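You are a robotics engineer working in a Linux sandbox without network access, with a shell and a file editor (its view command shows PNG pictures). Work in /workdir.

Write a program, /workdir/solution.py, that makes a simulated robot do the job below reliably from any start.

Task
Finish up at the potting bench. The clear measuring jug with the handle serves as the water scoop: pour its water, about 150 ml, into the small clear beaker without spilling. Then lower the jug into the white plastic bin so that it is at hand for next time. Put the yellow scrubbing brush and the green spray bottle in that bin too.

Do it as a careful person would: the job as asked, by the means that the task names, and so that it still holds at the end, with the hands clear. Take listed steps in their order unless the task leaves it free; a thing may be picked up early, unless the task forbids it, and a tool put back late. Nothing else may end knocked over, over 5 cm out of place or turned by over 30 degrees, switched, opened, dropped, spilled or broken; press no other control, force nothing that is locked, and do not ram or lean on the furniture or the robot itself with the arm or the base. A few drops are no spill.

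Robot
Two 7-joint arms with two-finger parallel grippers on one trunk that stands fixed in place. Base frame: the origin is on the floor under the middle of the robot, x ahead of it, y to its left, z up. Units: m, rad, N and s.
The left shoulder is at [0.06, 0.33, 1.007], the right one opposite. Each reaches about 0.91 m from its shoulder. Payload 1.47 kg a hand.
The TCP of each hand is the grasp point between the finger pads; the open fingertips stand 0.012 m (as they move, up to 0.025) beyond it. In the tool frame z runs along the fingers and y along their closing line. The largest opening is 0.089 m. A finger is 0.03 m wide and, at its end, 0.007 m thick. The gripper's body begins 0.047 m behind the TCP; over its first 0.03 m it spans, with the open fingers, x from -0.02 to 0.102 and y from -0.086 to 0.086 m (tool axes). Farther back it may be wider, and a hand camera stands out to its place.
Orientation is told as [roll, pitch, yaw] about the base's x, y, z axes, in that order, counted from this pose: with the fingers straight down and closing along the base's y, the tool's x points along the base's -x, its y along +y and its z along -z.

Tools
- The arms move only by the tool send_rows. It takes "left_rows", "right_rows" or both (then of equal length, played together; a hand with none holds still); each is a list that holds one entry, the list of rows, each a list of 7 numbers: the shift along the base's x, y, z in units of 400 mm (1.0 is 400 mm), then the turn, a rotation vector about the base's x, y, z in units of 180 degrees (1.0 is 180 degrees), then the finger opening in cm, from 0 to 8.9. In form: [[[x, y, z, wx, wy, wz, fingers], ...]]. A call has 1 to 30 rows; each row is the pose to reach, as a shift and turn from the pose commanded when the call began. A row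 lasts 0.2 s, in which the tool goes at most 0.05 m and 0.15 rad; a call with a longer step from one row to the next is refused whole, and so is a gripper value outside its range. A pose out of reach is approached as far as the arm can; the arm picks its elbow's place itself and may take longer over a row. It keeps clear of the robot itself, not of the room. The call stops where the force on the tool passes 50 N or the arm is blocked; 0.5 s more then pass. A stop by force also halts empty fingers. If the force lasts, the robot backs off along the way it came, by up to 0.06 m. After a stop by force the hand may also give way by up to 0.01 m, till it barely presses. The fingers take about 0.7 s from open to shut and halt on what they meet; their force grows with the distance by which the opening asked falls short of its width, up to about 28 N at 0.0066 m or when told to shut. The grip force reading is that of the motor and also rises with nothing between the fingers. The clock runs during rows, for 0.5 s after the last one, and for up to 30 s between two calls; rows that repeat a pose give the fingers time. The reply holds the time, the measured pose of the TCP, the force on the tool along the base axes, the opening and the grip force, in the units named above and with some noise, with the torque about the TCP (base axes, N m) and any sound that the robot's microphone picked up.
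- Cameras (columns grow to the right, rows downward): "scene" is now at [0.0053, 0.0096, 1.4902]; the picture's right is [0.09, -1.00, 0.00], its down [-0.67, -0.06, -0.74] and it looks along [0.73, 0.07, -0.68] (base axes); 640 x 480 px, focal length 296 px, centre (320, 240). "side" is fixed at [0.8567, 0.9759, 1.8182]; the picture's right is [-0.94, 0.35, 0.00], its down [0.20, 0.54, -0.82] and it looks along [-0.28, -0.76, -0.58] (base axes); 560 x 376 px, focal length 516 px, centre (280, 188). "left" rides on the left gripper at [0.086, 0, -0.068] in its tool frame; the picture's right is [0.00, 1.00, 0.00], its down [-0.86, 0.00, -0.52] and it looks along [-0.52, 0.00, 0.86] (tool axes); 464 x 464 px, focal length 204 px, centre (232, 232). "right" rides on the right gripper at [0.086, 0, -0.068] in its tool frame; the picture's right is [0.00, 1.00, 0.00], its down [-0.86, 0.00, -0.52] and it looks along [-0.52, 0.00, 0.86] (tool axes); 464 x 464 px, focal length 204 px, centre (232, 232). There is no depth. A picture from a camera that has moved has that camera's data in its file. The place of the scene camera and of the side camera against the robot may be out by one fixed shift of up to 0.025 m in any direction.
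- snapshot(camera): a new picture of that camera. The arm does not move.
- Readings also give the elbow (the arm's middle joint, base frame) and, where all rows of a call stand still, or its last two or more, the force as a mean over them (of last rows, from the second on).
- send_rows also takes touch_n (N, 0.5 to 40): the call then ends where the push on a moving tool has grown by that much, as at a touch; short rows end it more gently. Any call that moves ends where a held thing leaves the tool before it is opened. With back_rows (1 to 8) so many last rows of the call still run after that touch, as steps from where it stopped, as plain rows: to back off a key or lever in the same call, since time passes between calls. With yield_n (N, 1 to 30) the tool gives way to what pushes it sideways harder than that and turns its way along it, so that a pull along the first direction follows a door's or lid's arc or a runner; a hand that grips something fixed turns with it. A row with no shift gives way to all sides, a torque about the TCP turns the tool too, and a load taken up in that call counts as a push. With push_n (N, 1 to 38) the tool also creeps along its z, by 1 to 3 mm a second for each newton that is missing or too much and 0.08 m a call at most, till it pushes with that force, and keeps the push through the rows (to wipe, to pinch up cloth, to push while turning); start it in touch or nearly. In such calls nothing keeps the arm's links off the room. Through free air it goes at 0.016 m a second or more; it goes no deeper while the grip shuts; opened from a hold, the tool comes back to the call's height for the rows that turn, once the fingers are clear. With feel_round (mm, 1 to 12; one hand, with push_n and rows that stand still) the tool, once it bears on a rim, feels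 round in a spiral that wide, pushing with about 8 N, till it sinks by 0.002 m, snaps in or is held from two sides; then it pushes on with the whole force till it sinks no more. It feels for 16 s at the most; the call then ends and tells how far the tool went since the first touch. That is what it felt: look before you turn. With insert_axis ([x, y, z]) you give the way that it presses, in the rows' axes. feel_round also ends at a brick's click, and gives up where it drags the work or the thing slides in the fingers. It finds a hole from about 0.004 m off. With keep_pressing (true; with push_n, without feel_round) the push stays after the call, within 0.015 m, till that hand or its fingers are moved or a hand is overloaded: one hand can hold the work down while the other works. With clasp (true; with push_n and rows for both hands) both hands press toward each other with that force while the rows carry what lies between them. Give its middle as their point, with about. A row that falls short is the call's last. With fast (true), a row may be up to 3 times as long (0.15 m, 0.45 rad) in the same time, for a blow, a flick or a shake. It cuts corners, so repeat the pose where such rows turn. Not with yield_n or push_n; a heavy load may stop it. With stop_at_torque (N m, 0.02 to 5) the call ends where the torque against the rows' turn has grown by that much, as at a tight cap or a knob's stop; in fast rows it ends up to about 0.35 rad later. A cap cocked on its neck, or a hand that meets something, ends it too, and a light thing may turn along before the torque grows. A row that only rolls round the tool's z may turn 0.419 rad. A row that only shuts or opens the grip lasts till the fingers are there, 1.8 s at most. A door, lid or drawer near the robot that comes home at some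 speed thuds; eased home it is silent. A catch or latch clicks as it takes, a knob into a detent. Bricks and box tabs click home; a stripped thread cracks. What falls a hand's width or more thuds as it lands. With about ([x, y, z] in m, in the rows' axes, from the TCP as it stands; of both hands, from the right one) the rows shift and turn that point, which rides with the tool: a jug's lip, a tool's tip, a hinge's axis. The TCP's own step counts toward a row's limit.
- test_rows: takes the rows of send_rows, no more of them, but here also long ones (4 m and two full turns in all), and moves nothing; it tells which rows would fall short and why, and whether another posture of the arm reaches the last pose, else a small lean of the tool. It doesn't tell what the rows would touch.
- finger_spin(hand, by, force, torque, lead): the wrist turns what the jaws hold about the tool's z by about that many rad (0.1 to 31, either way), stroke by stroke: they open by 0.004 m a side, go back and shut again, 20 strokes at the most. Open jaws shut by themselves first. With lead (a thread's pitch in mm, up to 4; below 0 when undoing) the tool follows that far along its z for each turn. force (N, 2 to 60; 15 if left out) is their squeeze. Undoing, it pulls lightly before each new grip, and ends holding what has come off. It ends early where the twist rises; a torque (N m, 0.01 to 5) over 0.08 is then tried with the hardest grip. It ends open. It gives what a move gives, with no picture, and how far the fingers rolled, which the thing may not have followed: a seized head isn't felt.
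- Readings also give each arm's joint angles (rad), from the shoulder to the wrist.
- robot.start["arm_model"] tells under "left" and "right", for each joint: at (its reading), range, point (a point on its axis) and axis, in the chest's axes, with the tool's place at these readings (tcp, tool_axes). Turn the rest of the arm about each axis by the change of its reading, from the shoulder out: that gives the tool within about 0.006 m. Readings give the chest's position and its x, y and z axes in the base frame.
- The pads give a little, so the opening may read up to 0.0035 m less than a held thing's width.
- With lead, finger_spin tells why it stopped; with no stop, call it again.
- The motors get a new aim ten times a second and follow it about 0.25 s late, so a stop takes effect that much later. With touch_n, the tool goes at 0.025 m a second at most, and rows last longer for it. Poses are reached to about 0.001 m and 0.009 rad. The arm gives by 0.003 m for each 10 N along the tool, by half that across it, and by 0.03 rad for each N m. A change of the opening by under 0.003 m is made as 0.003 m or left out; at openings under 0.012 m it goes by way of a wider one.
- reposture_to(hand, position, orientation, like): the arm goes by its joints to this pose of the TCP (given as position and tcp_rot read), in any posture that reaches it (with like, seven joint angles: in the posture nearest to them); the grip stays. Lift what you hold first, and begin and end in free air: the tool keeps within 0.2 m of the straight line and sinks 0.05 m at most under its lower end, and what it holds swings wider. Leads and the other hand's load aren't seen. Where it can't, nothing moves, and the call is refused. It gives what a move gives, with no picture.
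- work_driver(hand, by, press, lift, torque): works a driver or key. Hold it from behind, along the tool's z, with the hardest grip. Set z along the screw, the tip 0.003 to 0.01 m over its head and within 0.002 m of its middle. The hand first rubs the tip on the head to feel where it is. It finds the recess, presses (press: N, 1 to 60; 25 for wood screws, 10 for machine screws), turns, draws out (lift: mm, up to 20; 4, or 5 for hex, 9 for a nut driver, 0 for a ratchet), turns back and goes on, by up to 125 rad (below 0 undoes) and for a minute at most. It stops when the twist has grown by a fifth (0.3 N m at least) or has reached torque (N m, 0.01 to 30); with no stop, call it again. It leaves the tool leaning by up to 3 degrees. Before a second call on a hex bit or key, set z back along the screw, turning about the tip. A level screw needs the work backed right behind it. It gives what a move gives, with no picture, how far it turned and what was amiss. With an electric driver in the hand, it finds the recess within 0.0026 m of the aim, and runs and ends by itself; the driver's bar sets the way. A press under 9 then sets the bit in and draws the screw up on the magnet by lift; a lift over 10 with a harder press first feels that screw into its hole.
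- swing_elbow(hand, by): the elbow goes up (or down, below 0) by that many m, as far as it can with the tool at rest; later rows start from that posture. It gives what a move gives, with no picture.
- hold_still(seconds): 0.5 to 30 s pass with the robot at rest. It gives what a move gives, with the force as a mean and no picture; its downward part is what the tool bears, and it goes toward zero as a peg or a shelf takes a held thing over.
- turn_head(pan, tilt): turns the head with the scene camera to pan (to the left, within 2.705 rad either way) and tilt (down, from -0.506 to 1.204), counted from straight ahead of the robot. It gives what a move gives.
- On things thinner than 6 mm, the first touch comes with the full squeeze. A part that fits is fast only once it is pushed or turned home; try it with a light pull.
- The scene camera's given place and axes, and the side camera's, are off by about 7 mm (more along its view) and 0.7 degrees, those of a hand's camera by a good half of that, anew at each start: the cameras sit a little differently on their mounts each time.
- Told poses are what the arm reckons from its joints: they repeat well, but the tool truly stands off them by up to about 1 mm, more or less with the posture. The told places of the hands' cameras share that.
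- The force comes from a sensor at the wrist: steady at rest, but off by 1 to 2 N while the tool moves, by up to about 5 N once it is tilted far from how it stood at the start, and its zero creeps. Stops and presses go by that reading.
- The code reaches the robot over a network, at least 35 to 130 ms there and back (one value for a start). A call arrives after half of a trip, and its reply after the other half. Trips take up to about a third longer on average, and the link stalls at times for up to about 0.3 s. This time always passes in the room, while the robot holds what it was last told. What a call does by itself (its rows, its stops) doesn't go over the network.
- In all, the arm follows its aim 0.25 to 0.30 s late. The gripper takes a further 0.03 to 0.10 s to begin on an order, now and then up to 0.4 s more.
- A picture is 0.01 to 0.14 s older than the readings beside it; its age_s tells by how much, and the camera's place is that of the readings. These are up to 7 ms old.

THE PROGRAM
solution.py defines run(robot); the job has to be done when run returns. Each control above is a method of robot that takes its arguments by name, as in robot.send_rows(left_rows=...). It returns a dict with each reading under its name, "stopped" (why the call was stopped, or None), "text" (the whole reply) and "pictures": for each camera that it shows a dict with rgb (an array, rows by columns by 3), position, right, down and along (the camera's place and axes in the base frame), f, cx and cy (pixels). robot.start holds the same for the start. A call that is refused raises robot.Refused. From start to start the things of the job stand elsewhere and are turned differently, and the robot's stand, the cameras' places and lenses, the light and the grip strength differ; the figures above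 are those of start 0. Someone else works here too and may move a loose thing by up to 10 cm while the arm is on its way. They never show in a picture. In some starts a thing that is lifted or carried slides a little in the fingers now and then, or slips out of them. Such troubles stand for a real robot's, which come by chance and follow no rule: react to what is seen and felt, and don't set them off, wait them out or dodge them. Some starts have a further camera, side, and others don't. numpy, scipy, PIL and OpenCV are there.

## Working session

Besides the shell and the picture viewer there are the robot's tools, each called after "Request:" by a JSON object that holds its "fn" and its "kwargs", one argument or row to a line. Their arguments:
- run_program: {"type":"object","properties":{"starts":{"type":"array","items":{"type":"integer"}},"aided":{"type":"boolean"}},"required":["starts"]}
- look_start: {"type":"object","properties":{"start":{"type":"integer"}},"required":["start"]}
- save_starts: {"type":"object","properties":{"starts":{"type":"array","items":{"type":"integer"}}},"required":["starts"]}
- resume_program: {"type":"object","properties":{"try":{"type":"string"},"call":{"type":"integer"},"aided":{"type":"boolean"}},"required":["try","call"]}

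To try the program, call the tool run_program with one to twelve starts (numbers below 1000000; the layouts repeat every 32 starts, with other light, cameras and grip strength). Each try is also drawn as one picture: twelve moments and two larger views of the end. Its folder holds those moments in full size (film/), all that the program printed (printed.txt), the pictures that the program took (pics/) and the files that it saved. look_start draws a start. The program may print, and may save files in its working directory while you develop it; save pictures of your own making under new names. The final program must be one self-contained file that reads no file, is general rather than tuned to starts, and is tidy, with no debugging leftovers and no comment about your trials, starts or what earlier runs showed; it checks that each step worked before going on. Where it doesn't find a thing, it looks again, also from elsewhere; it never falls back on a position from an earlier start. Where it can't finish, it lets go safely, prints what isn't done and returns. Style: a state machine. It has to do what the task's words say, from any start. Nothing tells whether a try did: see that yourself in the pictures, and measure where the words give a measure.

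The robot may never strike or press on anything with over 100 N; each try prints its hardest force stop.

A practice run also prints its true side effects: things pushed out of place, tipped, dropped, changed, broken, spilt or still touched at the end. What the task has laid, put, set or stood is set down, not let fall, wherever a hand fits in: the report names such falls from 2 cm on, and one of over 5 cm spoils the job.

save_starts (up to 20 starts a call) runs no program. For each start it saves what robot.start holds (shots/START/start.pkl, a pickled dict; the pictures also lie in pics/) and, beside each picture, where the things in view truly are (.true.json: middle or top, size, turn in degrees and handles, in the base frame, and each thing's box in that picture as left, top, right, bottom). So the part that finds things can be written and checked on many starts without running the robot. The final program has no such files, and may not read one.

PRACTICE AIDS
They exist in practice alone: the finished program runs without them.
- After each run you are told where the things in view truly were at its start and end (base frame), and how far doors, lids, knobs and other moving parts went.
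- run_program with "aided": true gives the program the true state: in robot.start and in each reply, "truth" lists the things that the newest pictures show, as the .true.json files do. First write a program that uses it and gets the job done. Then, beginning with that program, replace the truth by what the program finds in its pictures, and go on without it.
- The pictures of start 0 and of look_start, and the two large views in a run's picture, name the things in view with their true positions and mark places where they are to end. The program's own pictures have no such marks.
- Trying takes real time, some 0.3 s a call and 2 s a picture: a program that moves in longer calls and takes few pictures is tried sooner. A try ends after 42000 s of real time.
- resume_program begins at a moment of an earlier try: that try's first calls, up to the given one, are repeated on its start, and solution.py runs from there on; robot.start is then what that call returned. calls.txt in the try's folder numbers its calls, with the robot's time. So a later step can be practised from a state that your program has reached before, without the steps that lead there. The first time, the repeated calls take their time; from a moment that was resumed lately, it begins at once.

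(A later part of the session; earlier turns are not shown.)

```bash
cd /workdir; mkdir -p v; cat > mont.py <<'E'
import sys, numpy as np, pickle
from PIL import Image, ImageDraw
def mont(ims, cols, out, labels=None):
    w=max(i.width for i in ims); h=max(i.height for i in ims)
    rows=(len(ims)+cols-1)//cols
    M=Image.new('RGB',(w*cols,h*rows))
    for k,i in enumerate(ims):
        M.paste(i,((k%cols)*w,(k//cols)*h))
        if labels: ImageDraw.Draw(M).text(((k%cols)*w+3,(k//cols)*h+3),str(labels[k]),fill=(255,255,0))
    M.save(out)
if __name__=='__main__':
    cam=sys.argv[1]; ss=list(map(int,sys.argv[3:]))
    ims=[Image.fromarray(pickle.load(open(f'shots/{s}/start.pkl','rb'))['pictures'][cam]['rgb']) for s in ss]
    mont(ims,3,sys.argv[2],ss)
E
python3 mont.py scene v/m1.png 1 2 3 4 5 6 7 8 9; python3 mont.py left v/m2.png 1 2 3 4 5 6 7 8 9;  python3 mont.py side v/m3.png 1 2 3 4 5 6 7 8 9
```

```text
(no output)
```

View /workdir/v/m1.png

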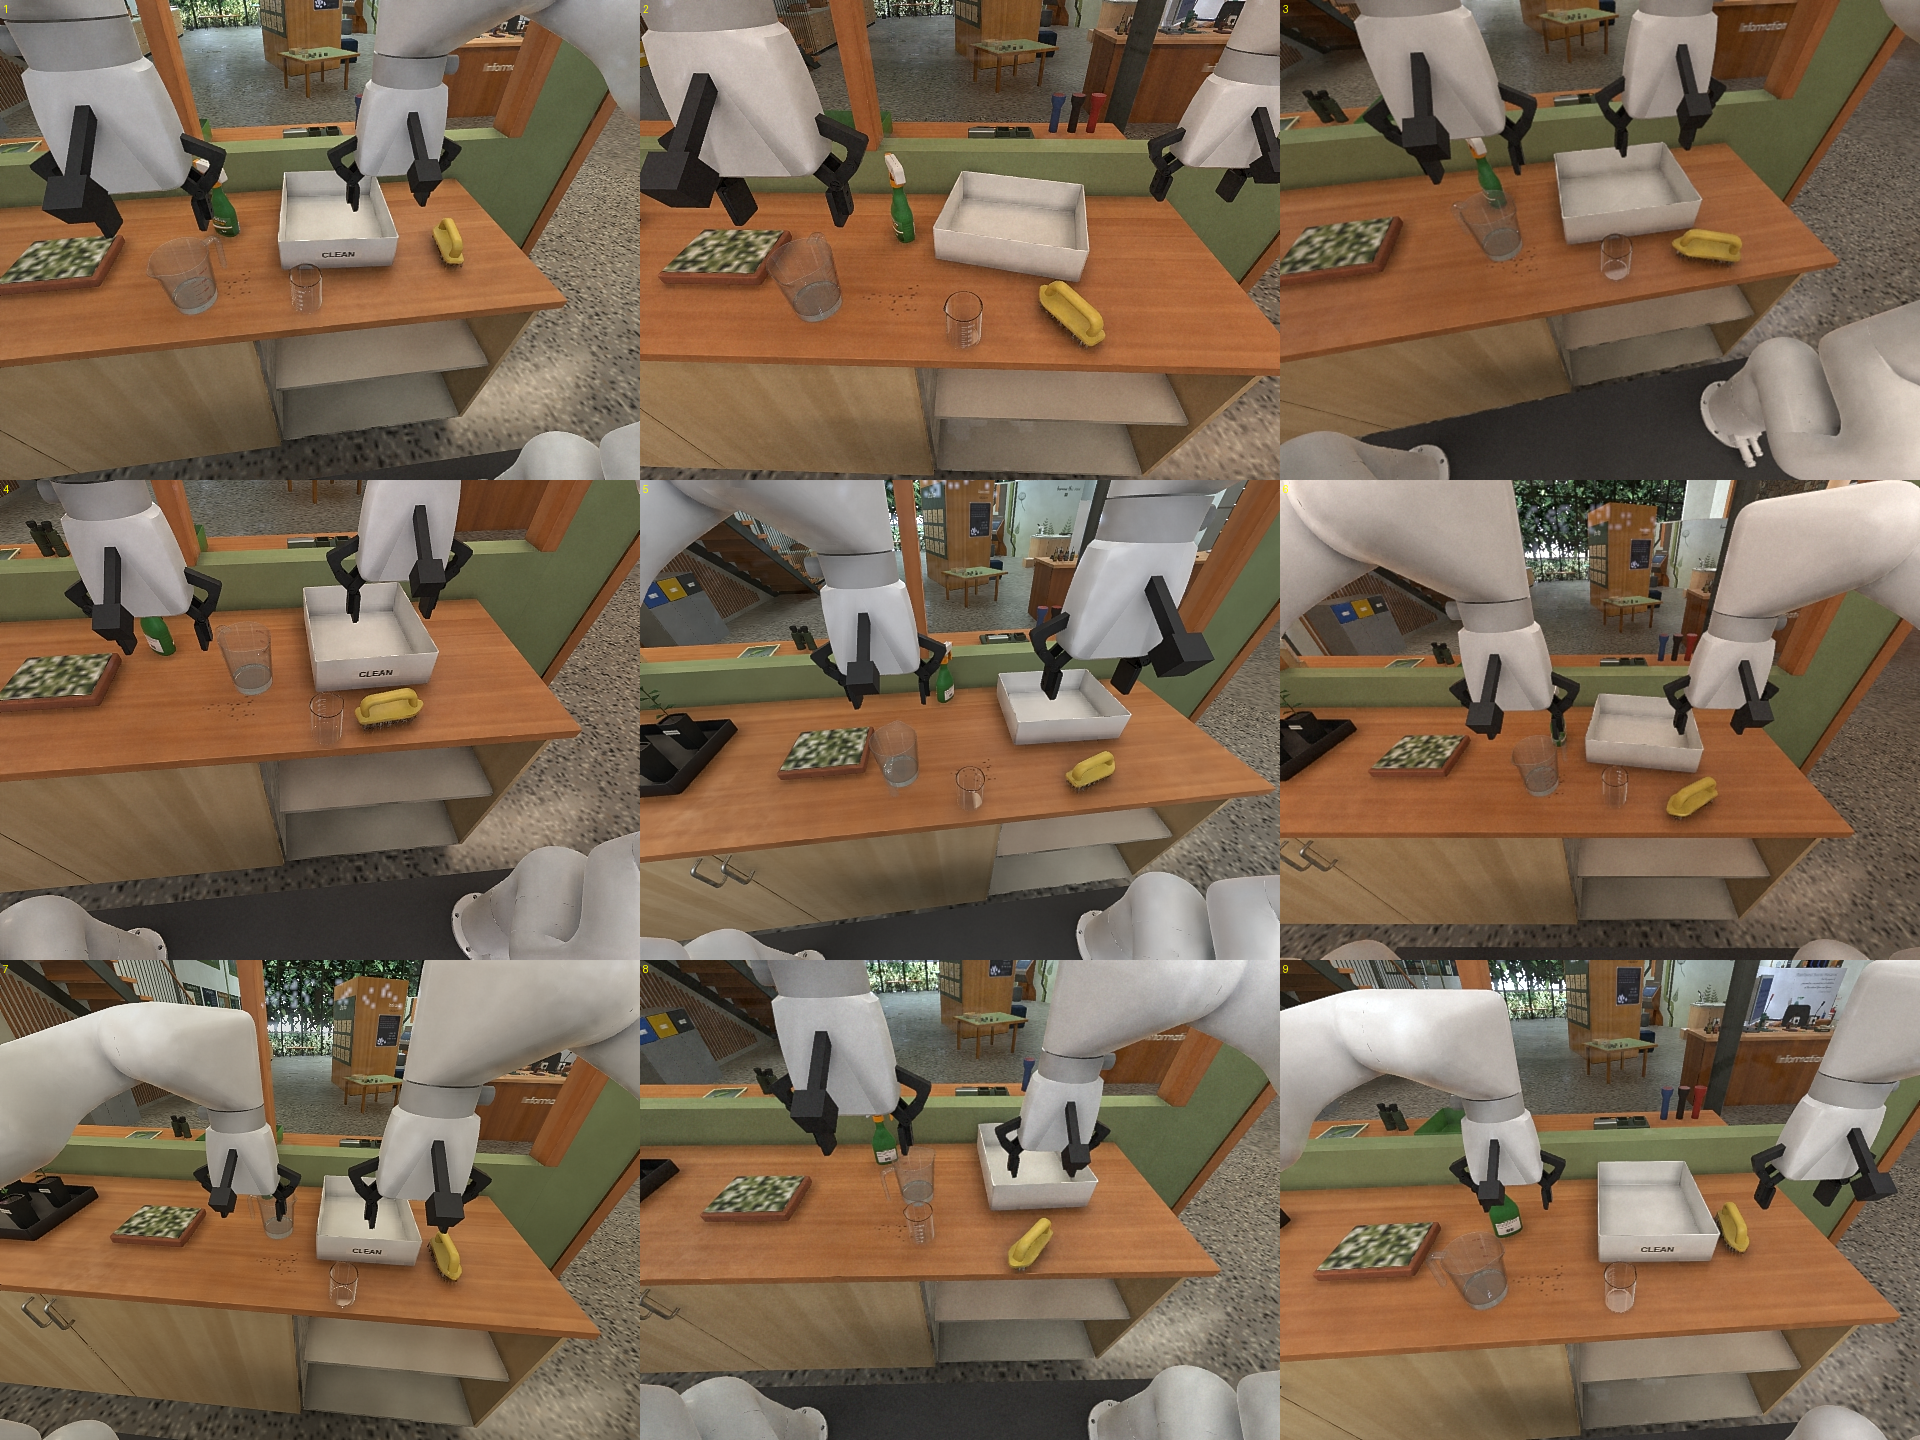

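View /workdir/v/m2.png

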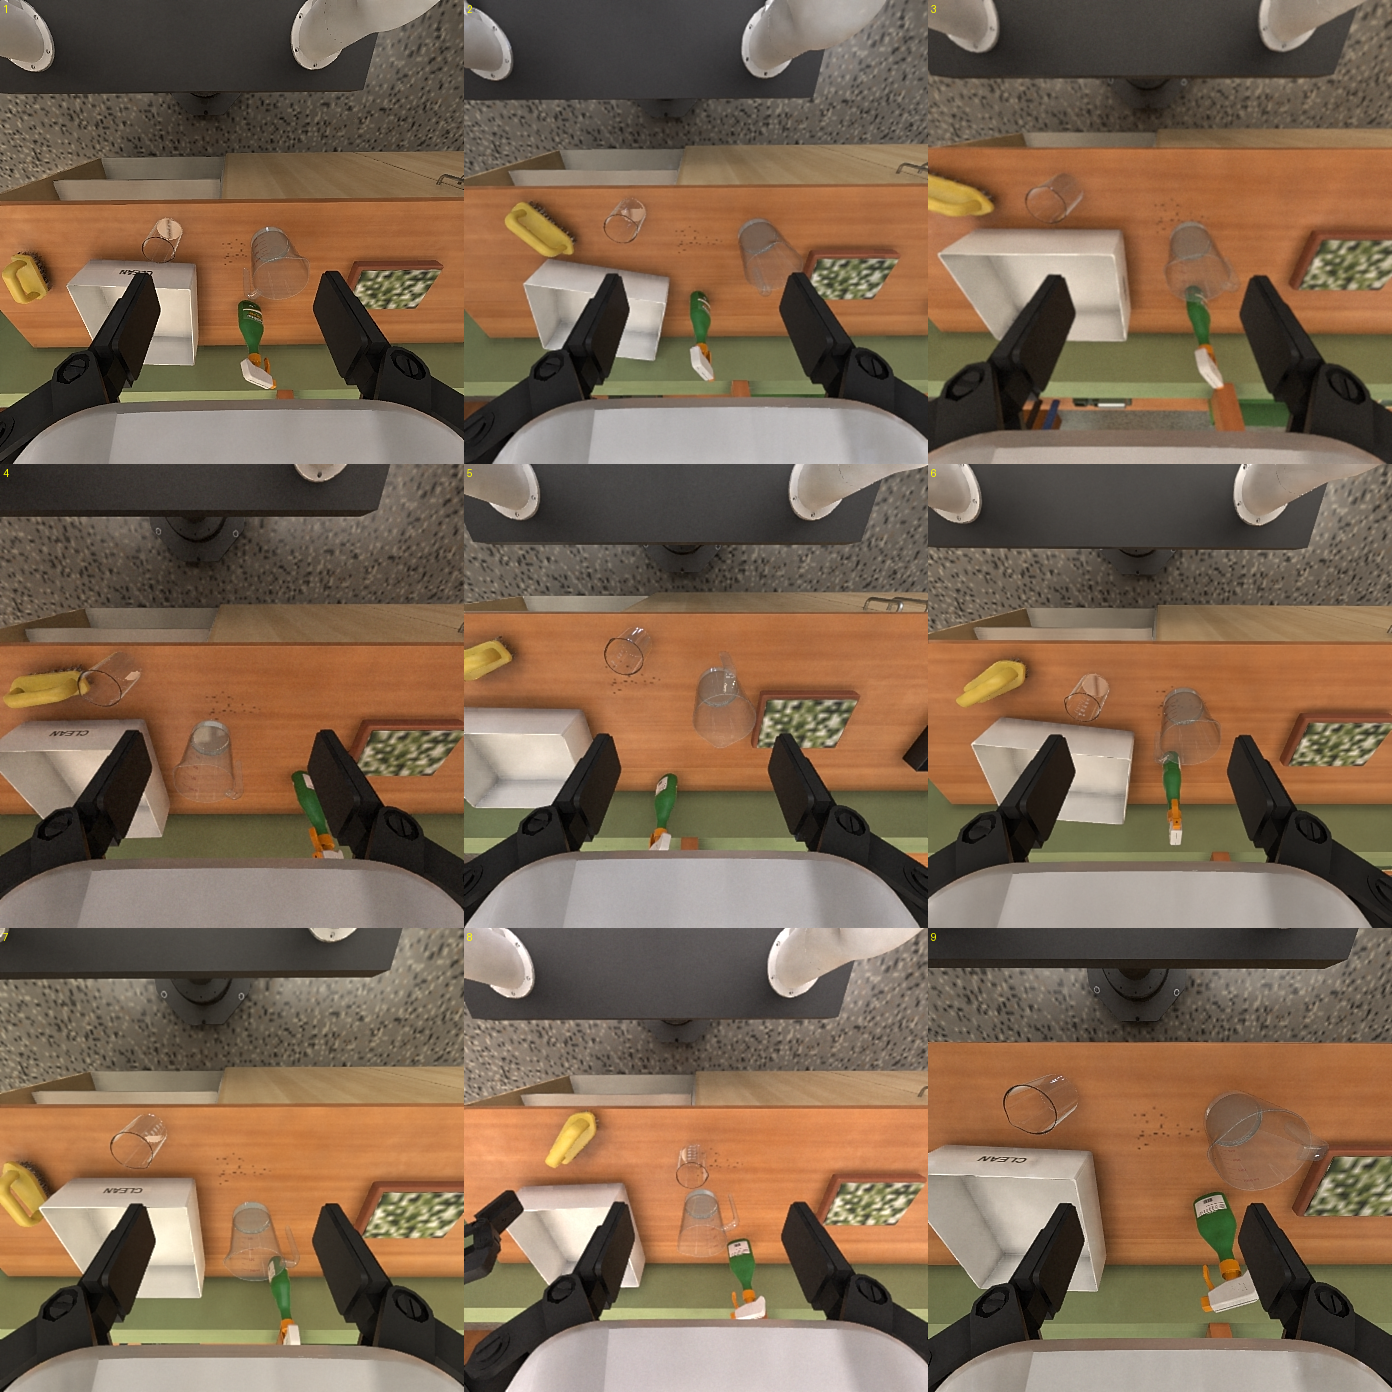

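View /workdir/v/m3.png

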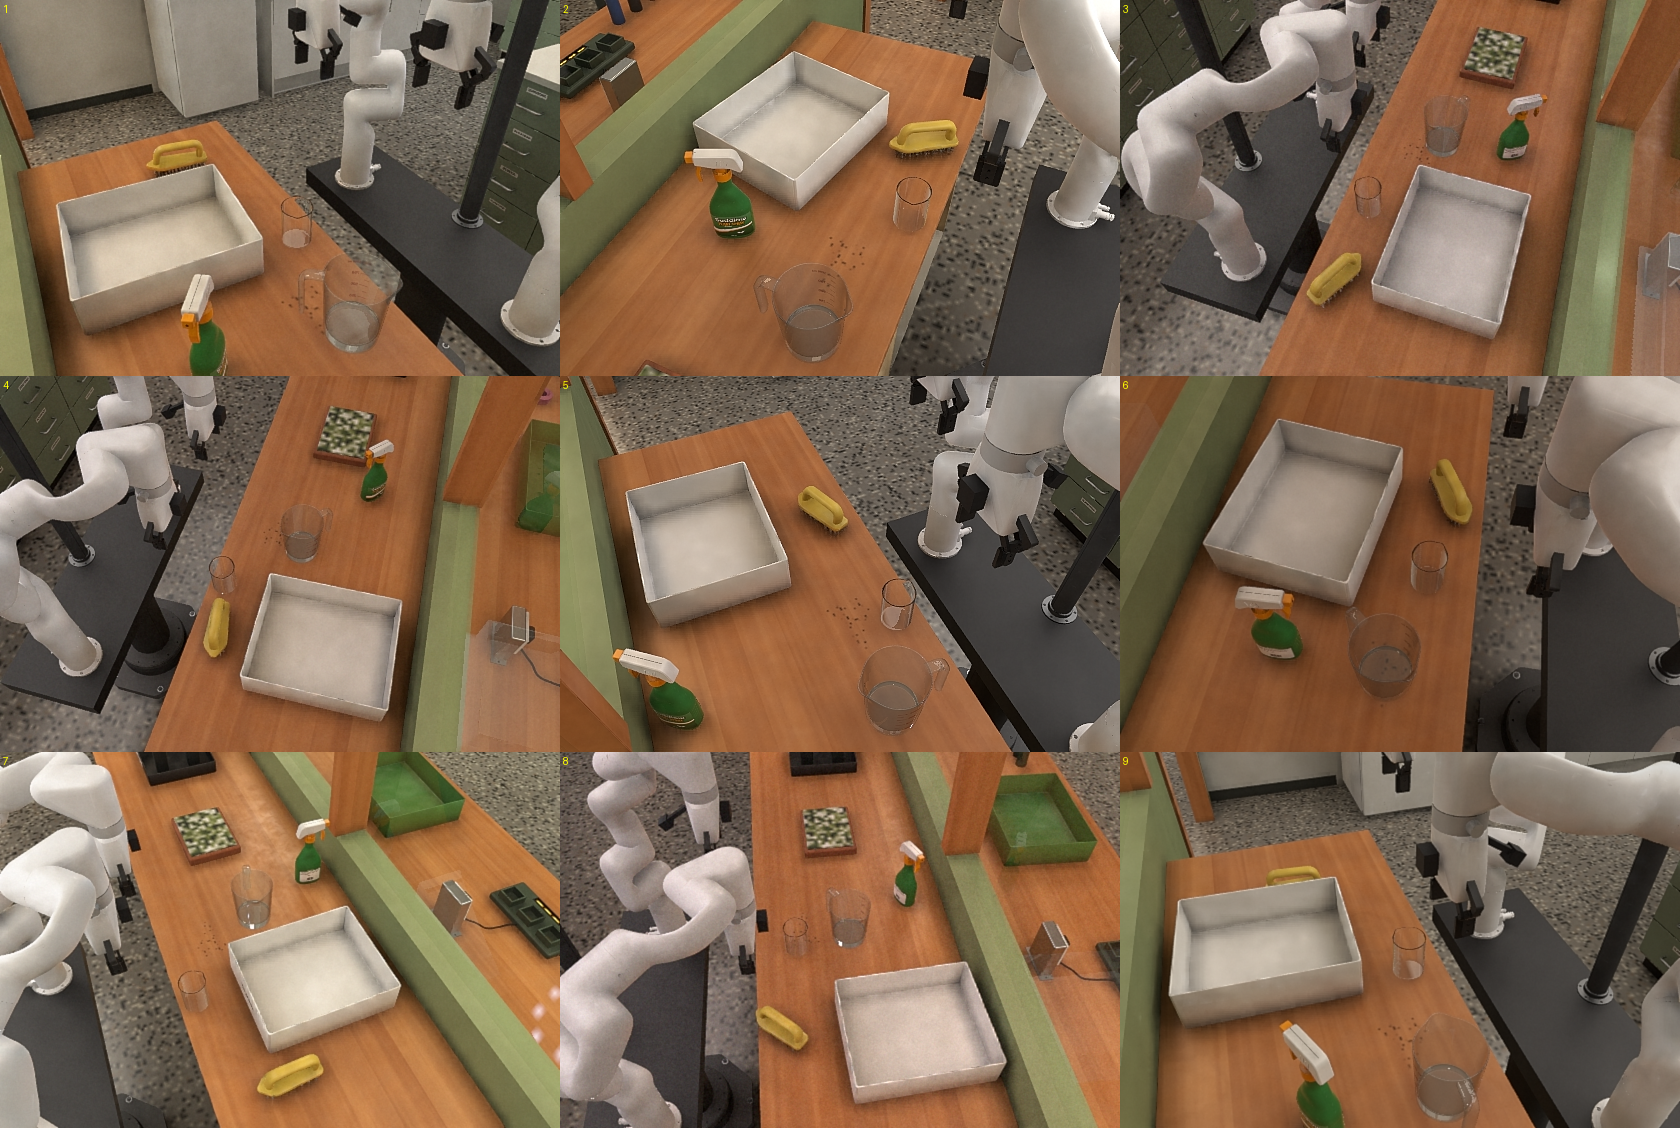

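```bash
cd /workdir; cat > base.py <<'E'
import numpy as np, pickle
from scipy.spatial.transform import Rotation as Rot
R0=np.diag([-1.,1,-1])
CAM=np.array([0.086,0,-0.068]); 
CAMR=np.array([[0,1,0],[-0.857,0,-0.5155],[-0.5155,0,0.857]]).T
def unit(v):
    v=np.asarray(v,float); return v/np.linalg.norm(v)
def rot_of(rpy): return Rot.from_euler('xyz',rpy).as_matrix()@R0
def rpy_of(R): return Rot.from_matrix(R@R0).as_euler('xyz')
class Kin:
    def __init__(s,start,hand):
        m=start['arm_model'][hand]; c=np.array(start['chest position'])
        s.at=np.array(m['at']); s.rng=np.array(m['range']); s.pt=np.array(m['point'])+c
        s.ax=np.array([unit(a) for a in m['axis']]); s.tcp=np.array(m['tcp'])+c
        s.R=Rot.from_matrix(np.array(m['tool_axes']).T).as_matrix()
    def fk(s,q):
        R=np.eye(3); t=np.zeros(3); P=[];A=[]
        for i in range(7):
            P.append(R@s.pt[i]+t); A.append(R@s.ax[i])
            Ri=Rot.from_rotvec(s.ax[i]*(q[i]-s.at[i])).as_matrix()
            t=t+R@(s.pt[i]-Ri@s.pt[i]); R=R@Ri
        return R@s.tcp+t,R@s.R,np.array(P),np.array(A)
    def ik(s,p,R,q0,it=60):
        q=np.array(q0,float)
        for _ in range(it):
            pp,RR,P,A=s.fk(q)
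            e=np.r_[p-pp,0.3*Rot.from_matrix(R@RR.T).as_rotvec()]
            if np.linalg.norm(e)<3e-4: return q,True
            J=np.r_[np.cross(A,pp-P).T,0.3*A.T]
            dq=J.T@np.linalg.solve(J@J.T+1e-3*np.eye(6),e)
            dq*=min(1,0.4/np.abs(dq).max())
            q=np.clip(q+dq,s.rng[:,0]+.05,s.rng[:,1]-.05)
        return q,False
def view_pose(eye,at,up=(0,0,1)):
    a=unit(np.array(at)-eye); r=unit(np.cross(a,up)); d=np.cross(a,r)
    R=np.array([r,d,a]).T@CAMR.T
    R=Rot.from_matrix(R).as_matrix()
    return np.array(eye)-R@CAM,R
class Bot:
    def __init__(s,robot):
        s.r=robot; s.last=robot.start; s.kin={h:Kin(robot.start,h) for h in('left','right')}
        s.grip={h:robot.start[h+'_width']*100 if robot.start[h+'_grasp_force']<5 else 0 for h in('left','right')}
    def pose(s,h): return np.array(s.last[h+'_position']),rot_of(s.last[h+'_tcp_rot'])
    def q(s,h): return np.array(s.last[h+'_joint angles'])
    def move(s,h,p,R=None,grip=None,step=0.04,turn=0.13,**kw):
        p0,Ra=s.pose(h)
        if R is None: R=Ra
        if grip is not None: s.grip[h]=grip
        w=Rot.from_matrix(R@Ra.T).as_rotvec(); d=np.array(p)-p0
        n=max(1,int(np.ceil(max(np.linalg.norm(d)/step,np.linalg.norm(w)/turn))))
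        done=0
        while done<n:
            k=min(30,n-done)
            rows=[[*(d*(i+1)/n/0.4),*(w*(i+1)/n/np.pi),min(8.9,s.grip[h])] for i in range(k)]
            s.last=s.r.send_rows(**{h+'_rows':[np.array(rows).tolist()]},**kw)
            done+=k
            if s.last['stopped']: print('stopped',s.last['stopped']); break
        return s.last
    def jump(s,h,p,R,like=None):
        if like is None:
            like,ok=s.kin[h].ik(p,R,[0,0,0,1.2,0,1.0,0])
        s.last=s.r.reposture_to(hand=h,position=list(map(float,p)),orientation=list(map(float,rpy_of(R))),like=list(map(float,like)))
        return s.last
    def snap(s,c):
        s.last=s.r.snapshot(camera=c); return s.last['pictures'][c]
E
cat > t1.py <<'E'
def run(robot):
    b=Bot(robot)
    T={t['name']:t for t in robot.start['truth']} if isinstance(robot.start['truth'],list) else robot.start['truth']
    print(T)
    p,R=b.pose('left')
    r=b.move('left',p+[0,0.1,0.03]); print(r.keys(), list(r['pictures'])); print(r['text'])
    r=robot.test_rows(left_rows=[[[1,0,0,0,0,0,8.9],[2,0,0,0,0,0,8.9]]]); print({k:v for k,v in r.items() if k!='pictures'})
    r=robot.snapshot(camera='left'); print(r.keys(), r['text'])
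    out=[]
    J=np.array(T['measuring jug']['centre'])
    for eye,at in [(J+[-0.17,0.0,0.27],J),(J+[-0.2,0.15,0.15],J),(J+[-0.1,0.25,0.14],J),(J+[-0.02,0.0,0.3],J)]:
        p,R=view_pose(eye,at)
        print(p,R)
        try:
            r=b.jump('left',p,R); print(r['text'])
            out.append(b.snap('left'))
        except robot.Refused as e: print('refused',e)
    pickle.dump(out,open('views.pkl','wb'))
E
cat base.py t1.py > solution.py
```

```text
(no output)
```

Request:
{"fn": "run_program", "kwargs": {
  "starts": [7],
  "aided": true
}}

```text
start 7: the program ran to its end; ended at 17 s after 11 calls; force stops 0; side effects: none; picture: runs/003_start7/film.png
truly, at the start (base frame, m): measuring jug middle [0.695, 0.205, 0.972], turned 81.0 degrees; lab beaker middle [0.447, -0.03, 0.947], turned -152.0 degrees; linen basket middle [0.748, -0.1, 0.95], turned -90.0 degrees; bench brush middle [0.586, -0.335, 0.942], turned -179.0 degrees; plant mister middle [0.922, 0.281, 1.012], turned 173.0 degrees
truly, at the end (base frame, m): measuring jug middle [0.695, 0.205, 0.972], turned 81.0 degrees; lab beaker middle [0.447, -0.03, 0.947], turned -152.0 degrees; linen basket middle [0.748, -0.1, 0.95], turned -90.0 degrees; bench brush middle [0.586, -0.335, 0.942], turned -179.0 degrees; plant mister middle [0.922, 0.281, 1.012], turned 173.0 degrees; plant mister trigger middle [0.952, 0.277, 1.08], turned to -0.0 degrees (shut 0.0, open 20.0)
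truly, parts that move: plant mister trigger turns from 0 (shut) to 20 (open) degrees: -0 at the start, -0 to -0 on the way, -0 at the end
 [-2.794, 1.571, -0.293]
left_contact_force: [0.2, -0.4, 0.1]
left_moment: [0.02, 0.02, 0.06]
left_width: 0.0888
left_grasp_force: 0.1
left_joint angles: [1.319, -1.529, -1.459, 2.74, 0.129, -0.281, -1.583]
left_elbow: [0.038, 0.6262, 1.0249]
right_position: [0.3038, -0.1009, 1.2797]
right_tcp_rot: [0.0, 0.0, 0.0]
right_contact_force: [0.0, 0.1, -0.1]
right_moment: [-0.02, 0.01, 0.0]
right_width: 0.0888
right_grasp_force: 0.1
right_joint angles: [0.679, -0.223, 0.056, 1.332, 0.014, 2.033, -2.402]
right_elbow: [0.0472, -0.3359, 1.3041]
chest position: [0.0002, 0.0002, 1.007]
chest axes: [[1.0, -0.0001, 0.0], [0.0001, 1.0, 0.0], [0.0, 0.0, 1.0]]
head pan, tilt: [0.08, 0.599]
[0.62218674 0.38703314 1.03038268] [[-2.30324550e-02 -9.28476691e-01  3.70675789e-01]
 [ 5.75811376e-02 -3.71390676e-01 -9.26689472e-01]
 [ 9.98075107e-01 -1.66533454e-16  6.20167831e-02]]
time_s: 12.9
left_position: [0.6218, 0.3871, 1.0303]
left_tcp_rot: [-3.131, 1.508, -1.178]
left_contact_force: [0.2, -0.1, 0.0]
left_moment: [0.02, 0.01, -0.01]
left_width: 0.0888
left_grasp_force: 0.1
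left_joint angles: [0.077, 0.672, -0.829, 1.803, 1.82, 2.112, -2.279]
left_elbow: [0.2721, 0.353, 1.214]
right_position: [0.3037, -0.1008, 1.2798]
right_tcp_rot: [0.0, -0.002, 0.0]
right_contact_force: [0.0, 0.2, -0.1]
right_moment: [-0.02, 0.01, 0.0]
right_width: 0.0888
right_grasp_force: 0.1
right_joint angles: [0.679, -0.223, 0.056, 1.332, 0.014, 2.032, -2.402]
right_elbow: [0.0472, -0.3359, 1.3041]
chest position: [0.0002, 0.0002, 1.007]
chest axes: [[1.0, 0.0, 0.0], [0.0, 1.0, 0.0], [0.0, 0.0, 1.0]]
head pan, tilt: [0.08, 0.599]
[0.64326605 0.205      1.16705737] [[ 0.82073367  0.          0.57131098]
 [ 0.         -1.          0.        ]
 [ 0.57131098  0.         -0.82073367]]
time_s: 16.7
left_position: [0.6437, 0.2051, 1.1673]
left_tcp_rot: [0.0, 0.611, 3.14]
left_contact_force: [0.3, -0.2, 0.0]
left_moment: [0.02, 0.05, 0.03]
left_width: 0.0888
left_grasp_force: 0.0
left_joint angles: [0.204, -0.023, 0.049, 1.738, -0.19, 0.838, 0.335]
left_elbow: [0.1041, 0.318, 1.3009]
right_position: [0.3037, -0.1009, 1.2797]
right_tcp_rot: [0.0, 0.0, 0.0]
right_contact_force: [0.2, 0.2, -0.1]
right_moment: [-0.04, 0.03, 0.0]
right_width: 0.0888
right_grasp_force: 0.1
right_joint angles: [0.679, -0.223, 0.056, 1.332, 0.014, 2.033, -2.402]
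right_elbow: [0.0472, -0.3359, 1.3041]
chest position: [0.0002, 0.0002, 1.007]
chest axes: [[1.0, 0.0, 0.0], [0.0, 1.0, 0.0], [0.0, 0.0, 1.0]]
head pan, tilt: [0.08, 0.599]
```

```bash
cd /workdir; ls -R runs/003_start7; cat runs/003_start7/calls.txt; head -c 4200 runs/003_start7/printed.txt | cut -c1-700; ls
```

```text
runs/003_start7:
calls.txt
film
film.png
pics
printed.txt
solution.py
views.pkl

runs/003_start7/film:
00_0s.png
01_0s.png
02_6s.png
03_6s.png
04_6s.png
05_6s.png
06_13s.png
07_13s.png
08_13s.png
09_13s.png
10_17s.png
11_17s.png

runs/003_start7/pics:
000_left.json
000_left.png
000_right.json
000_right.png
000_scene.json
000_scene.png
000_side.json
000_side.png
003_left.json
003_left.png
006_left.json
006_left.png
008_left.json
008_left.png
011_left.json
011_left.png
013_left.json
013_left.png
1 1.2 s send_rows
2 1.3 s test_rows
3 1.3 s snapshot
4 6.0 s reposture_to
5 6.0 s snapshot
6 9.4 s reposture_to
7 9.4 s snapshot
8 12.9 s reposture_to
9 13.0 s snapshot
10 16.7 s reposture_to
11 16.7 s snapshot
{'measuring jug': {'name': 'measuring jug', 'centre': [0.695, 0.205, 0.972], 'size': [0.173, 0.12, 0.145], 'yaw': 81.0, 'tilt': 0, 'foot_top_z': [0.9, 1.045], 'handles': [[0.708, 0.285, 0.98]]}, 'lab beaker': {'name': 'lab beaker', 'centre': [0.447, -0.03, 0.947], 'size': [0.075, 0.071, 0.095], 'yaw': -152.0, 'tilt': 0, 'foot_top_z': [0.9, 0.995]}, 'linen basket': {'name': 'linen basket', 'centre': [0.748, -0.1, 0.95], 'size': [0.3, 0.36, 0.1], 'yaw': -90.0, 'tilt': 0, 'foot_top_z': [0.9, 1.0]}, 'bench brush': {'name': 'bench brush', 'centre': [0.586, -0.335, 0.942], 'size': [0.163, 0.063, 0.084], 'yaw': -179.0, 'tilt': 0, 'foot_top_z': [0.9, 0.984], 'handles': [[0.596, -0.335, 0.975]]}, 'pl
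dict_keys(['stopped', 'text', 'time_s', 'left_position', 'left_tcp_rot', 'left_contact_force', 'left_moment', 'left_width', 'left_grasp_force', 'left_joint angles', 'left_elbow', 'right_position', 'right_tcp_rot', 'right_contact_force', 'right_moment', 'right_width', 'right_grasp_force', 'right_joint angles', 'right_elbow', "left joints allow a turn about the tool's z of", 'chest position', 'chest axes', 'head pan, tilt', 'truth', 'pictures']) []
time_s: 1.2
left_position: [0.3654, 0.2423, 1.2624]
left_tcp_rot: [-0.002, 0.002, 0.0]
left_contact_force: [0.3, -0.2, -0.4]
left_moment: [0.01, 0.05, -0.01]
left_width: 0.0888
left_grasp_force: 0.0
left_joint angles: [0.925, -0.363, -0.422, 1.473, -0.159, 1.998, -2.679]
left_elbow: [0.0412, 0.39, 1.298]
right_position: [0.3038, -0.101, 1.2797]
right_tcp_rot: [0.0, 0.0, 0.0]
right_contact_force: [-0.4, 0.0, -0.1]
right_moment: [-0.01, -0.07, 0.0]
right_width: 0.0888
right_grasp_force: 0.0
right_joint angles: [0.679, -0.223, 0.056, 1.332, 0.014, 2.033, -2.402]
right_elbow: [0.0472, -0.3359, 1.3041]
left joints allow a turn about the tool's z of: [1.396, -6.109]
chest position: [0.0003, 0.0001, 1.007]
chest axes: [[1.0, 0.0, -0.0001], [0.0, 1.0, 0.0001], [0.0001, -0.0001, 1.0]]
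head pan, tilt: [0.08, 0.599]
{'stopped': None, 'text': 'left hand would fall short: row 1, 2 (row 1: the arm is stretched; short by 0.226 m and 0.0 rad; no clear posture reaches the last pose from here)', 'left hand would fall short': 'row 1, 2 (row 1: the arm is stretched; short by 0.226 m and 0.0 rad; no clear posture reaches the last pose from here)', 'truth': [{'name': 'measuring jug', 'centre': [0.695, 0.205, 0.972], 'size': [0.173, 0.12, 0.145], 'yaw': 81.0, 'tilt': 0, 'foot_top_z': [0.9, 1.045], 'handles': [[0.708, 0.285, 0.98]]}, {'name': 'lab beaker', 'centre': [0.447, -0.03, 0.947], 'size': [0.075, 0.071, 0.095], 'yaw': -152.0, 'tilt': 0, 'foot_top_z': [0.9, 0.995]}, {'name': 'linen basket', 'centre': [0.748, 
dict_keys(['stopped', 'text', 'taken', 'truth', 'pictures']) taken
[0.54696415 0.205      1.13458689] [[ 0.45051368  0.          0.89276953]
 [ 0.         -1.          0.        ]
 [ 0.89276953  0.         -0.45051368]]
time_s: 6.0
left_position: [0.5473, 0.2054, 1.1348]
left_tcp_rot: [-0.003, 1.103, 3.14]
left_contact_force: [0.0, -0.3, -0.2]
left_moment: [0.02, -0.01, 0.06]
left_width: 0.0888
left_grasp_force: 0.0
left_joint angles: [-0.321, -0.548, 0.517, 2.55, -0.326, -0.007, 0.616]
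left_elbow: [-0.04, 0.269, 1.281]
right_position: [0.3037, -0.1009, 1.2797]
right_tcp_rot: [0.0, 0.0, 0.0]
right_contact_force: [-0.2, -0.2, 0.0]
right_moment: [0.02, -0.03, 0.0]
right_width: 0.0888
right_grasp_force: 0.1
right_joint angles: [0.679, -0.223, 0.056, 1.332, 0.014, 2.033, -2.402]
right_elbow: [0.0472, -0.3359, 1.3041]
chest position: [0.0002, 0.0001, 1.007]
chest axes: [[1.0, 0.0, 0.0], [0.0, 1.0, 0.0001], [0.0, -0.0001, 1.0]]
head pan, tilt: [0.08, 0
base.py
mont.py
pics
runs
shots
solution.py
start0
summ.py
t1.py
v
```

View /workdir/runs/003_start7/film.png

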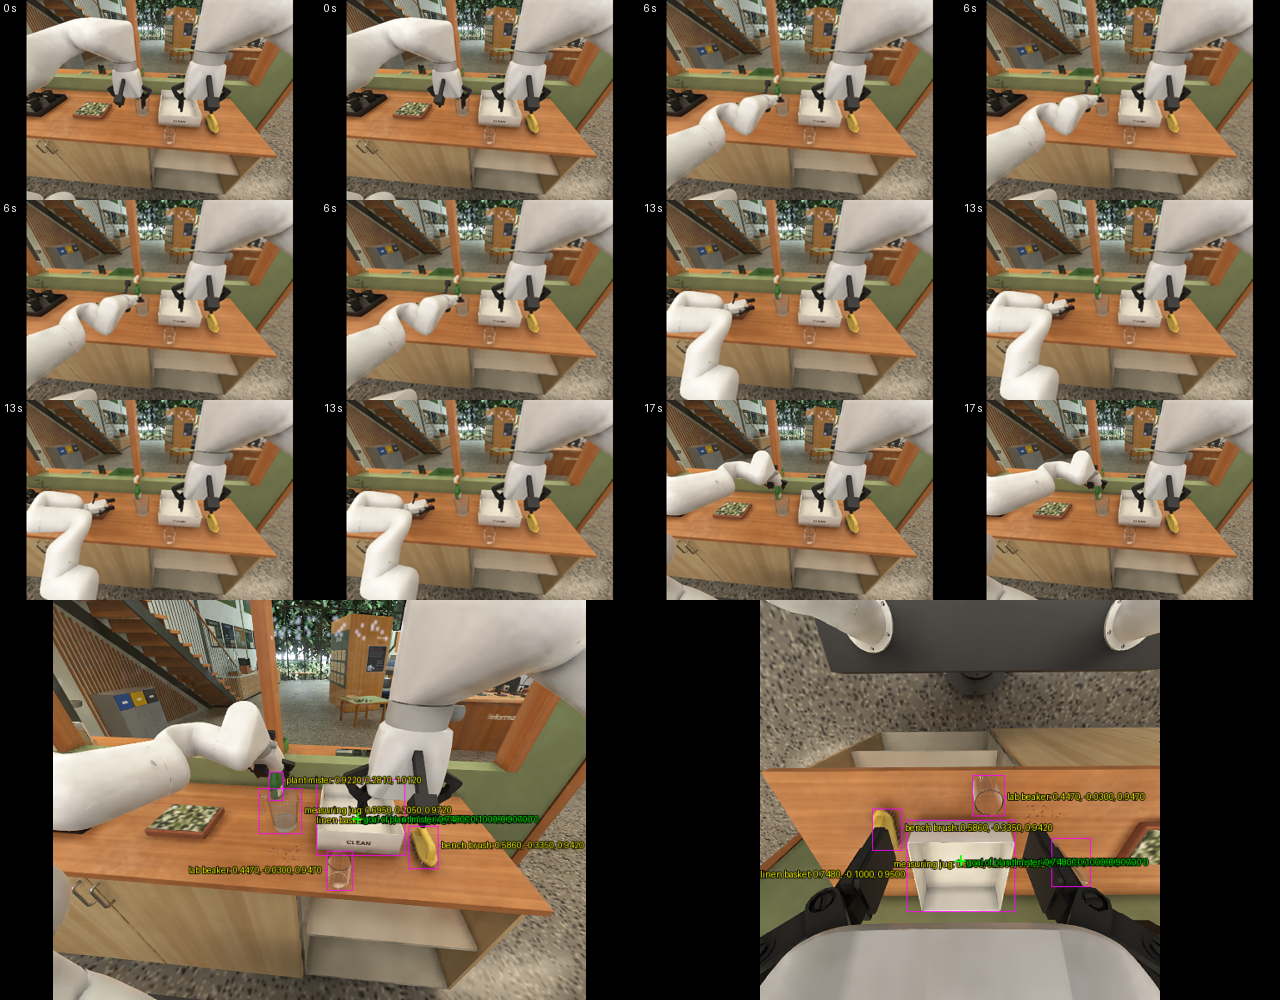

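```bash
cd /workdir; python3 -c "
import pickle; from mont import *
v=pickle.load(open('runs/003_start7/views.pkl','rb'))
mont([Image.fromarray(p['rgb']).resize((800,800),Image.LANCZOS) for p in v],2,'v/a.png')
"
```

```text
(no output)
```

View /workdir/v/a.png

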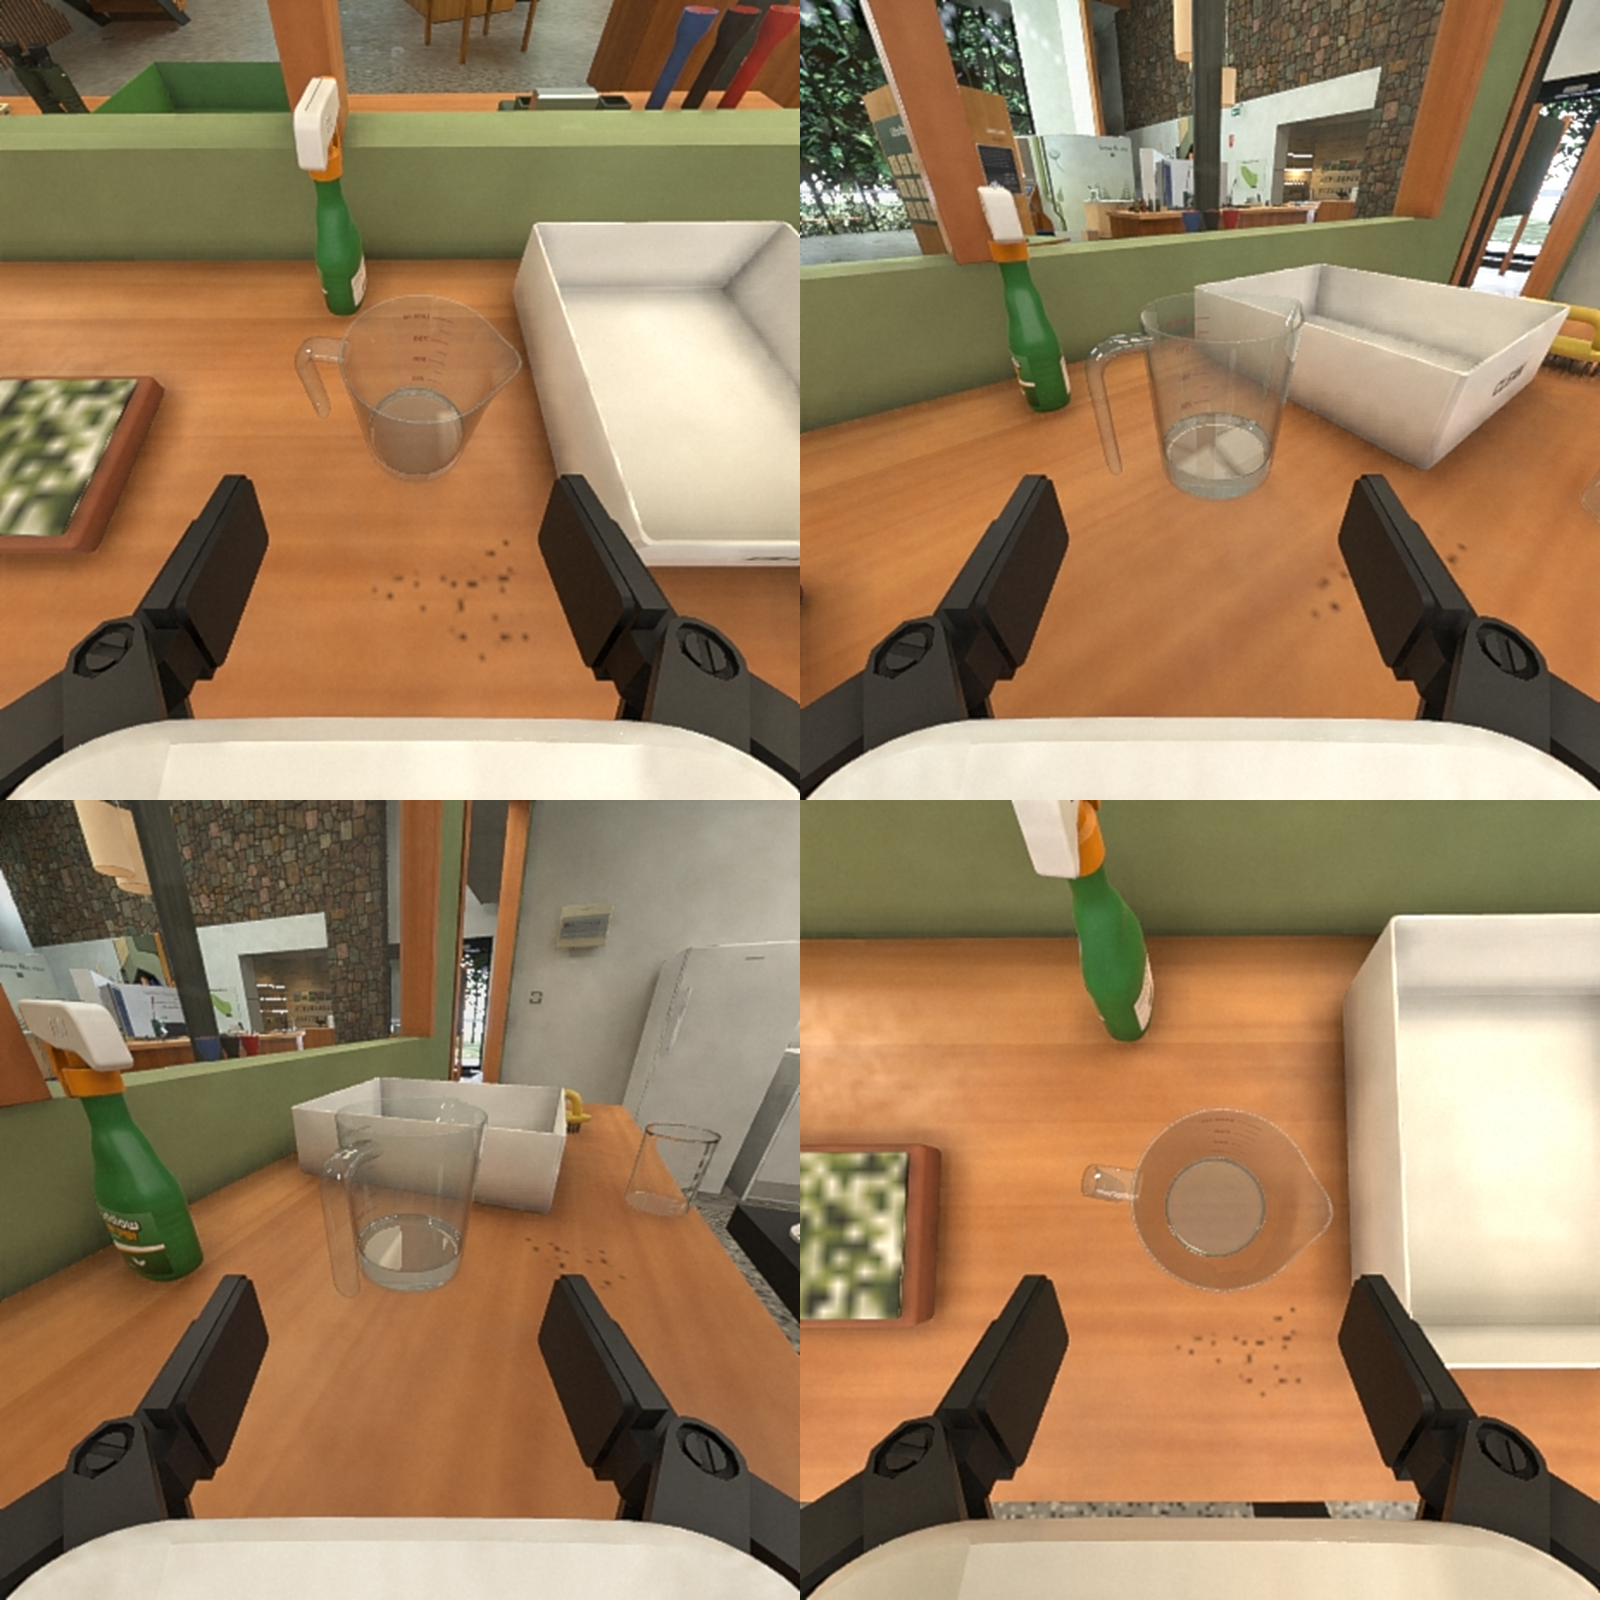

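```bash
cd /workdir; cat > t1.py <<'E'
def run(robot):
    b=Bot(robot)
    T={t['name']:t for t in robot.start['truth']}
    out=[]
    def go(h,eye,at,up=(0,0,1)):
        p,R=view_pose(np.array(eye),at,up)
        try:
            b.jump(h,p,R); out.append(robot.snapshot(camera=h)['pictures'][h]); print('ok',p,b.q(h))
        except robot.Refused as e: print('refused',e)
    M=np.array(T['plant mister']['centre']); B=np.array(T['bench brush']['centre']); J=np.array(T['measuring jug']['centre']); K=np.array(T['lab beaker']['centre'])
    go('left',M+[-0.25,0.05,0.25],M)
    go('left',M+[-0.2,0.0,0.1],M+[0,0,-0.02])
    go('left',M+[-0.14,0.18,0.15],M)
    go('left',M+[-0.12,0.0,0.33],M)
    go('left',J+[0,0.0,0.27],J,(1,0,0))
    go('left',J+[-0.18,-0.06,0.2],J)
    go('left',J+[-0.12,0.1,0.35],J)
    go('right',B+[-0.02,0.0,0.25],B,(1,0,0))
    go('right',B+[-0.09,-0.16,0.17],B)
    go('right',B+[-0.02,0.0,0.35],B,(1,0,0))
    go('right',K+[0.0,0.0,0.25],K,(1,0,0))
    pickle.dump((T,out),open('views.pkl','wb'))
E
cat base.py t1.py > solution.py
```

```text
(no output)
```

Request:
{"fn": "run_program", "kwargs": {
  "starts": [18],
  "aided": true
}}

```text
start 18: the program ran to its end; ended at 31 s after 22 calls; force stops 1, the hardest at 59 N; side effects: spilled 153 ml or g; something was spilt; picture: runs/004_start18/film.png
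truly, at the start (base frame, m): measuring jug middle [0.55, 0.173, 0.972], turned 121.0 degrees; lab beaker middle [0.407, -0.198, 0.947], turned 178.0 degrees; linen basket middle [0.74, -0.115, 0.95], turned 84.0 degrees; bench brush middle [0.451, -0.386, 0.942], turned 146.0 degrees; plant mister middle [0.877, 0.29, 1.012], turned 90.0 degrees
truly, at the end (base frame, m): measuring jug middle [0.6, 0.247, 0.948], turned 122.0 degrees; lab beaker middle [0.407, -0.198, 0.947], turned 178.0 degrees; linen basket middle [0.74, -0.115, 0.95], turned 84.0 degrees; bench brush middle [0.451, -0.386, 0.942], turned 146.0 degrees; plant mister middle [0.877, 0.29, 1.012], turned 90.0 degrees
truly, parts that move: plant mister trigger turns from 0 (shut) to 20 (open) degrees: -0 at the start, -0 to -0 on the way, -0 at the end
ok [0.67230284 0.33093943 1.16257385] [ 1.485 -0.428 -1.356  2.281  0.133 -0.384 -0.539]
ok [0.74509582 0.29       1.02607585] [ 0.087  0.311  0.398  2.196  0.611 -0.977 -1.253]
ok [0.77658683 0.41910265 1.07333015] [-0.23   0.705 -0.323  1.354  1.798  1.484 -2.023]
ok [0.7557449  0.29       1.23237142] [ 0.084  0.199 -0.017  1.466 -0.086  0.592  0.115]
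ok [0.51135566 0.173      1.13940071] [ 0.131 -0.391  0.234  2.126 -0.126  0.887  0.426]
ok [0.41039315 0.12646438 1.07096979] [-0.251 -1.152  1.052  2.735 -0.403  0.422  1.443]
ok [0.4350129  0.26882258 1.2125586 ] [ 0.236 -0.866 -0.232  2.417  0.513  0.836 -0.887]
ok [ 0.40066053 -0.386       1.08664576] [-7.200e-02 -9.630e-01 -1.200e-01  2.677e+00  2.000e-03  8.080e-01
 -1.690e-01]
ok [ 0.38503337 -0.50327402  1.01393427] [ 0.665 -0.836 -1.567  2.279  0.49   1.326 -1.988]
ok [ 0.39827186 -0.386       1.18736316] [-0.073 -0.874 -0.096  2.337  0.017  1.084 -0.159]
ok [ 0.36835566 -0.198       1.09440071] [ 0.166 -0.93   0.276  2.567  0.026  0.979  0.38 ]
```

```bash
cd /workdir; cat > rect.py <<'E'
import numpy as np, cv2
from PIL import Image, ImageDraw
def proj(c,P):
    d=np.asarray(P)-c['position']; z=d@c['along']
    return np.stack([c['cx']+c['f']*(d@c['right'])/z,c['cy']+c['f']*(d@c['down'])/z],-1)
def rect(c,o,u,v,ur,vr,s=4,grid=True):
    U=np.arange(ur[0],ur[1],1/s); V=np.arange(vr[1],vr[0],-1/s)
    P=np.array(o)+U[None,:,None]*1e-3*np.array(u)+V[:,None,None]*1e-3*np.array(v)
    m=(proj(c,P)-0.5).astype(np.float32)
    im=Image.fromarray(cv2.remap(c['rgb'],m[...,0],m[...,1],cv2.INTER_CUBIC))
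    d=ImageDraw.Draw(im)
    if grid:
      for a in range(-400,400,10):
        for b in range(-400,400,10):
            x=(a-ur[0])*s;y=(vr[1]-b)*s
            d.rectangle([x,y,x+1,y+1],fill=(0,0,255))
        if a%20==0:
            d.text(((a-ur[0])*s-5,0),str(a),fill=(255,255,0)); d.text((0,(vr[1]-a)*s-5),str(a),fill=(255,255,0))
    return im
E
python3 -c "
import pickle; from mont import *; from rect import *
T,v=pickle.load(open('runs/004_start18/views.pkl','rb'))
mont([Image.fromarray(p['rgb']) for p in v],4,'v/a.png')
"
```

```text
(no output)
```

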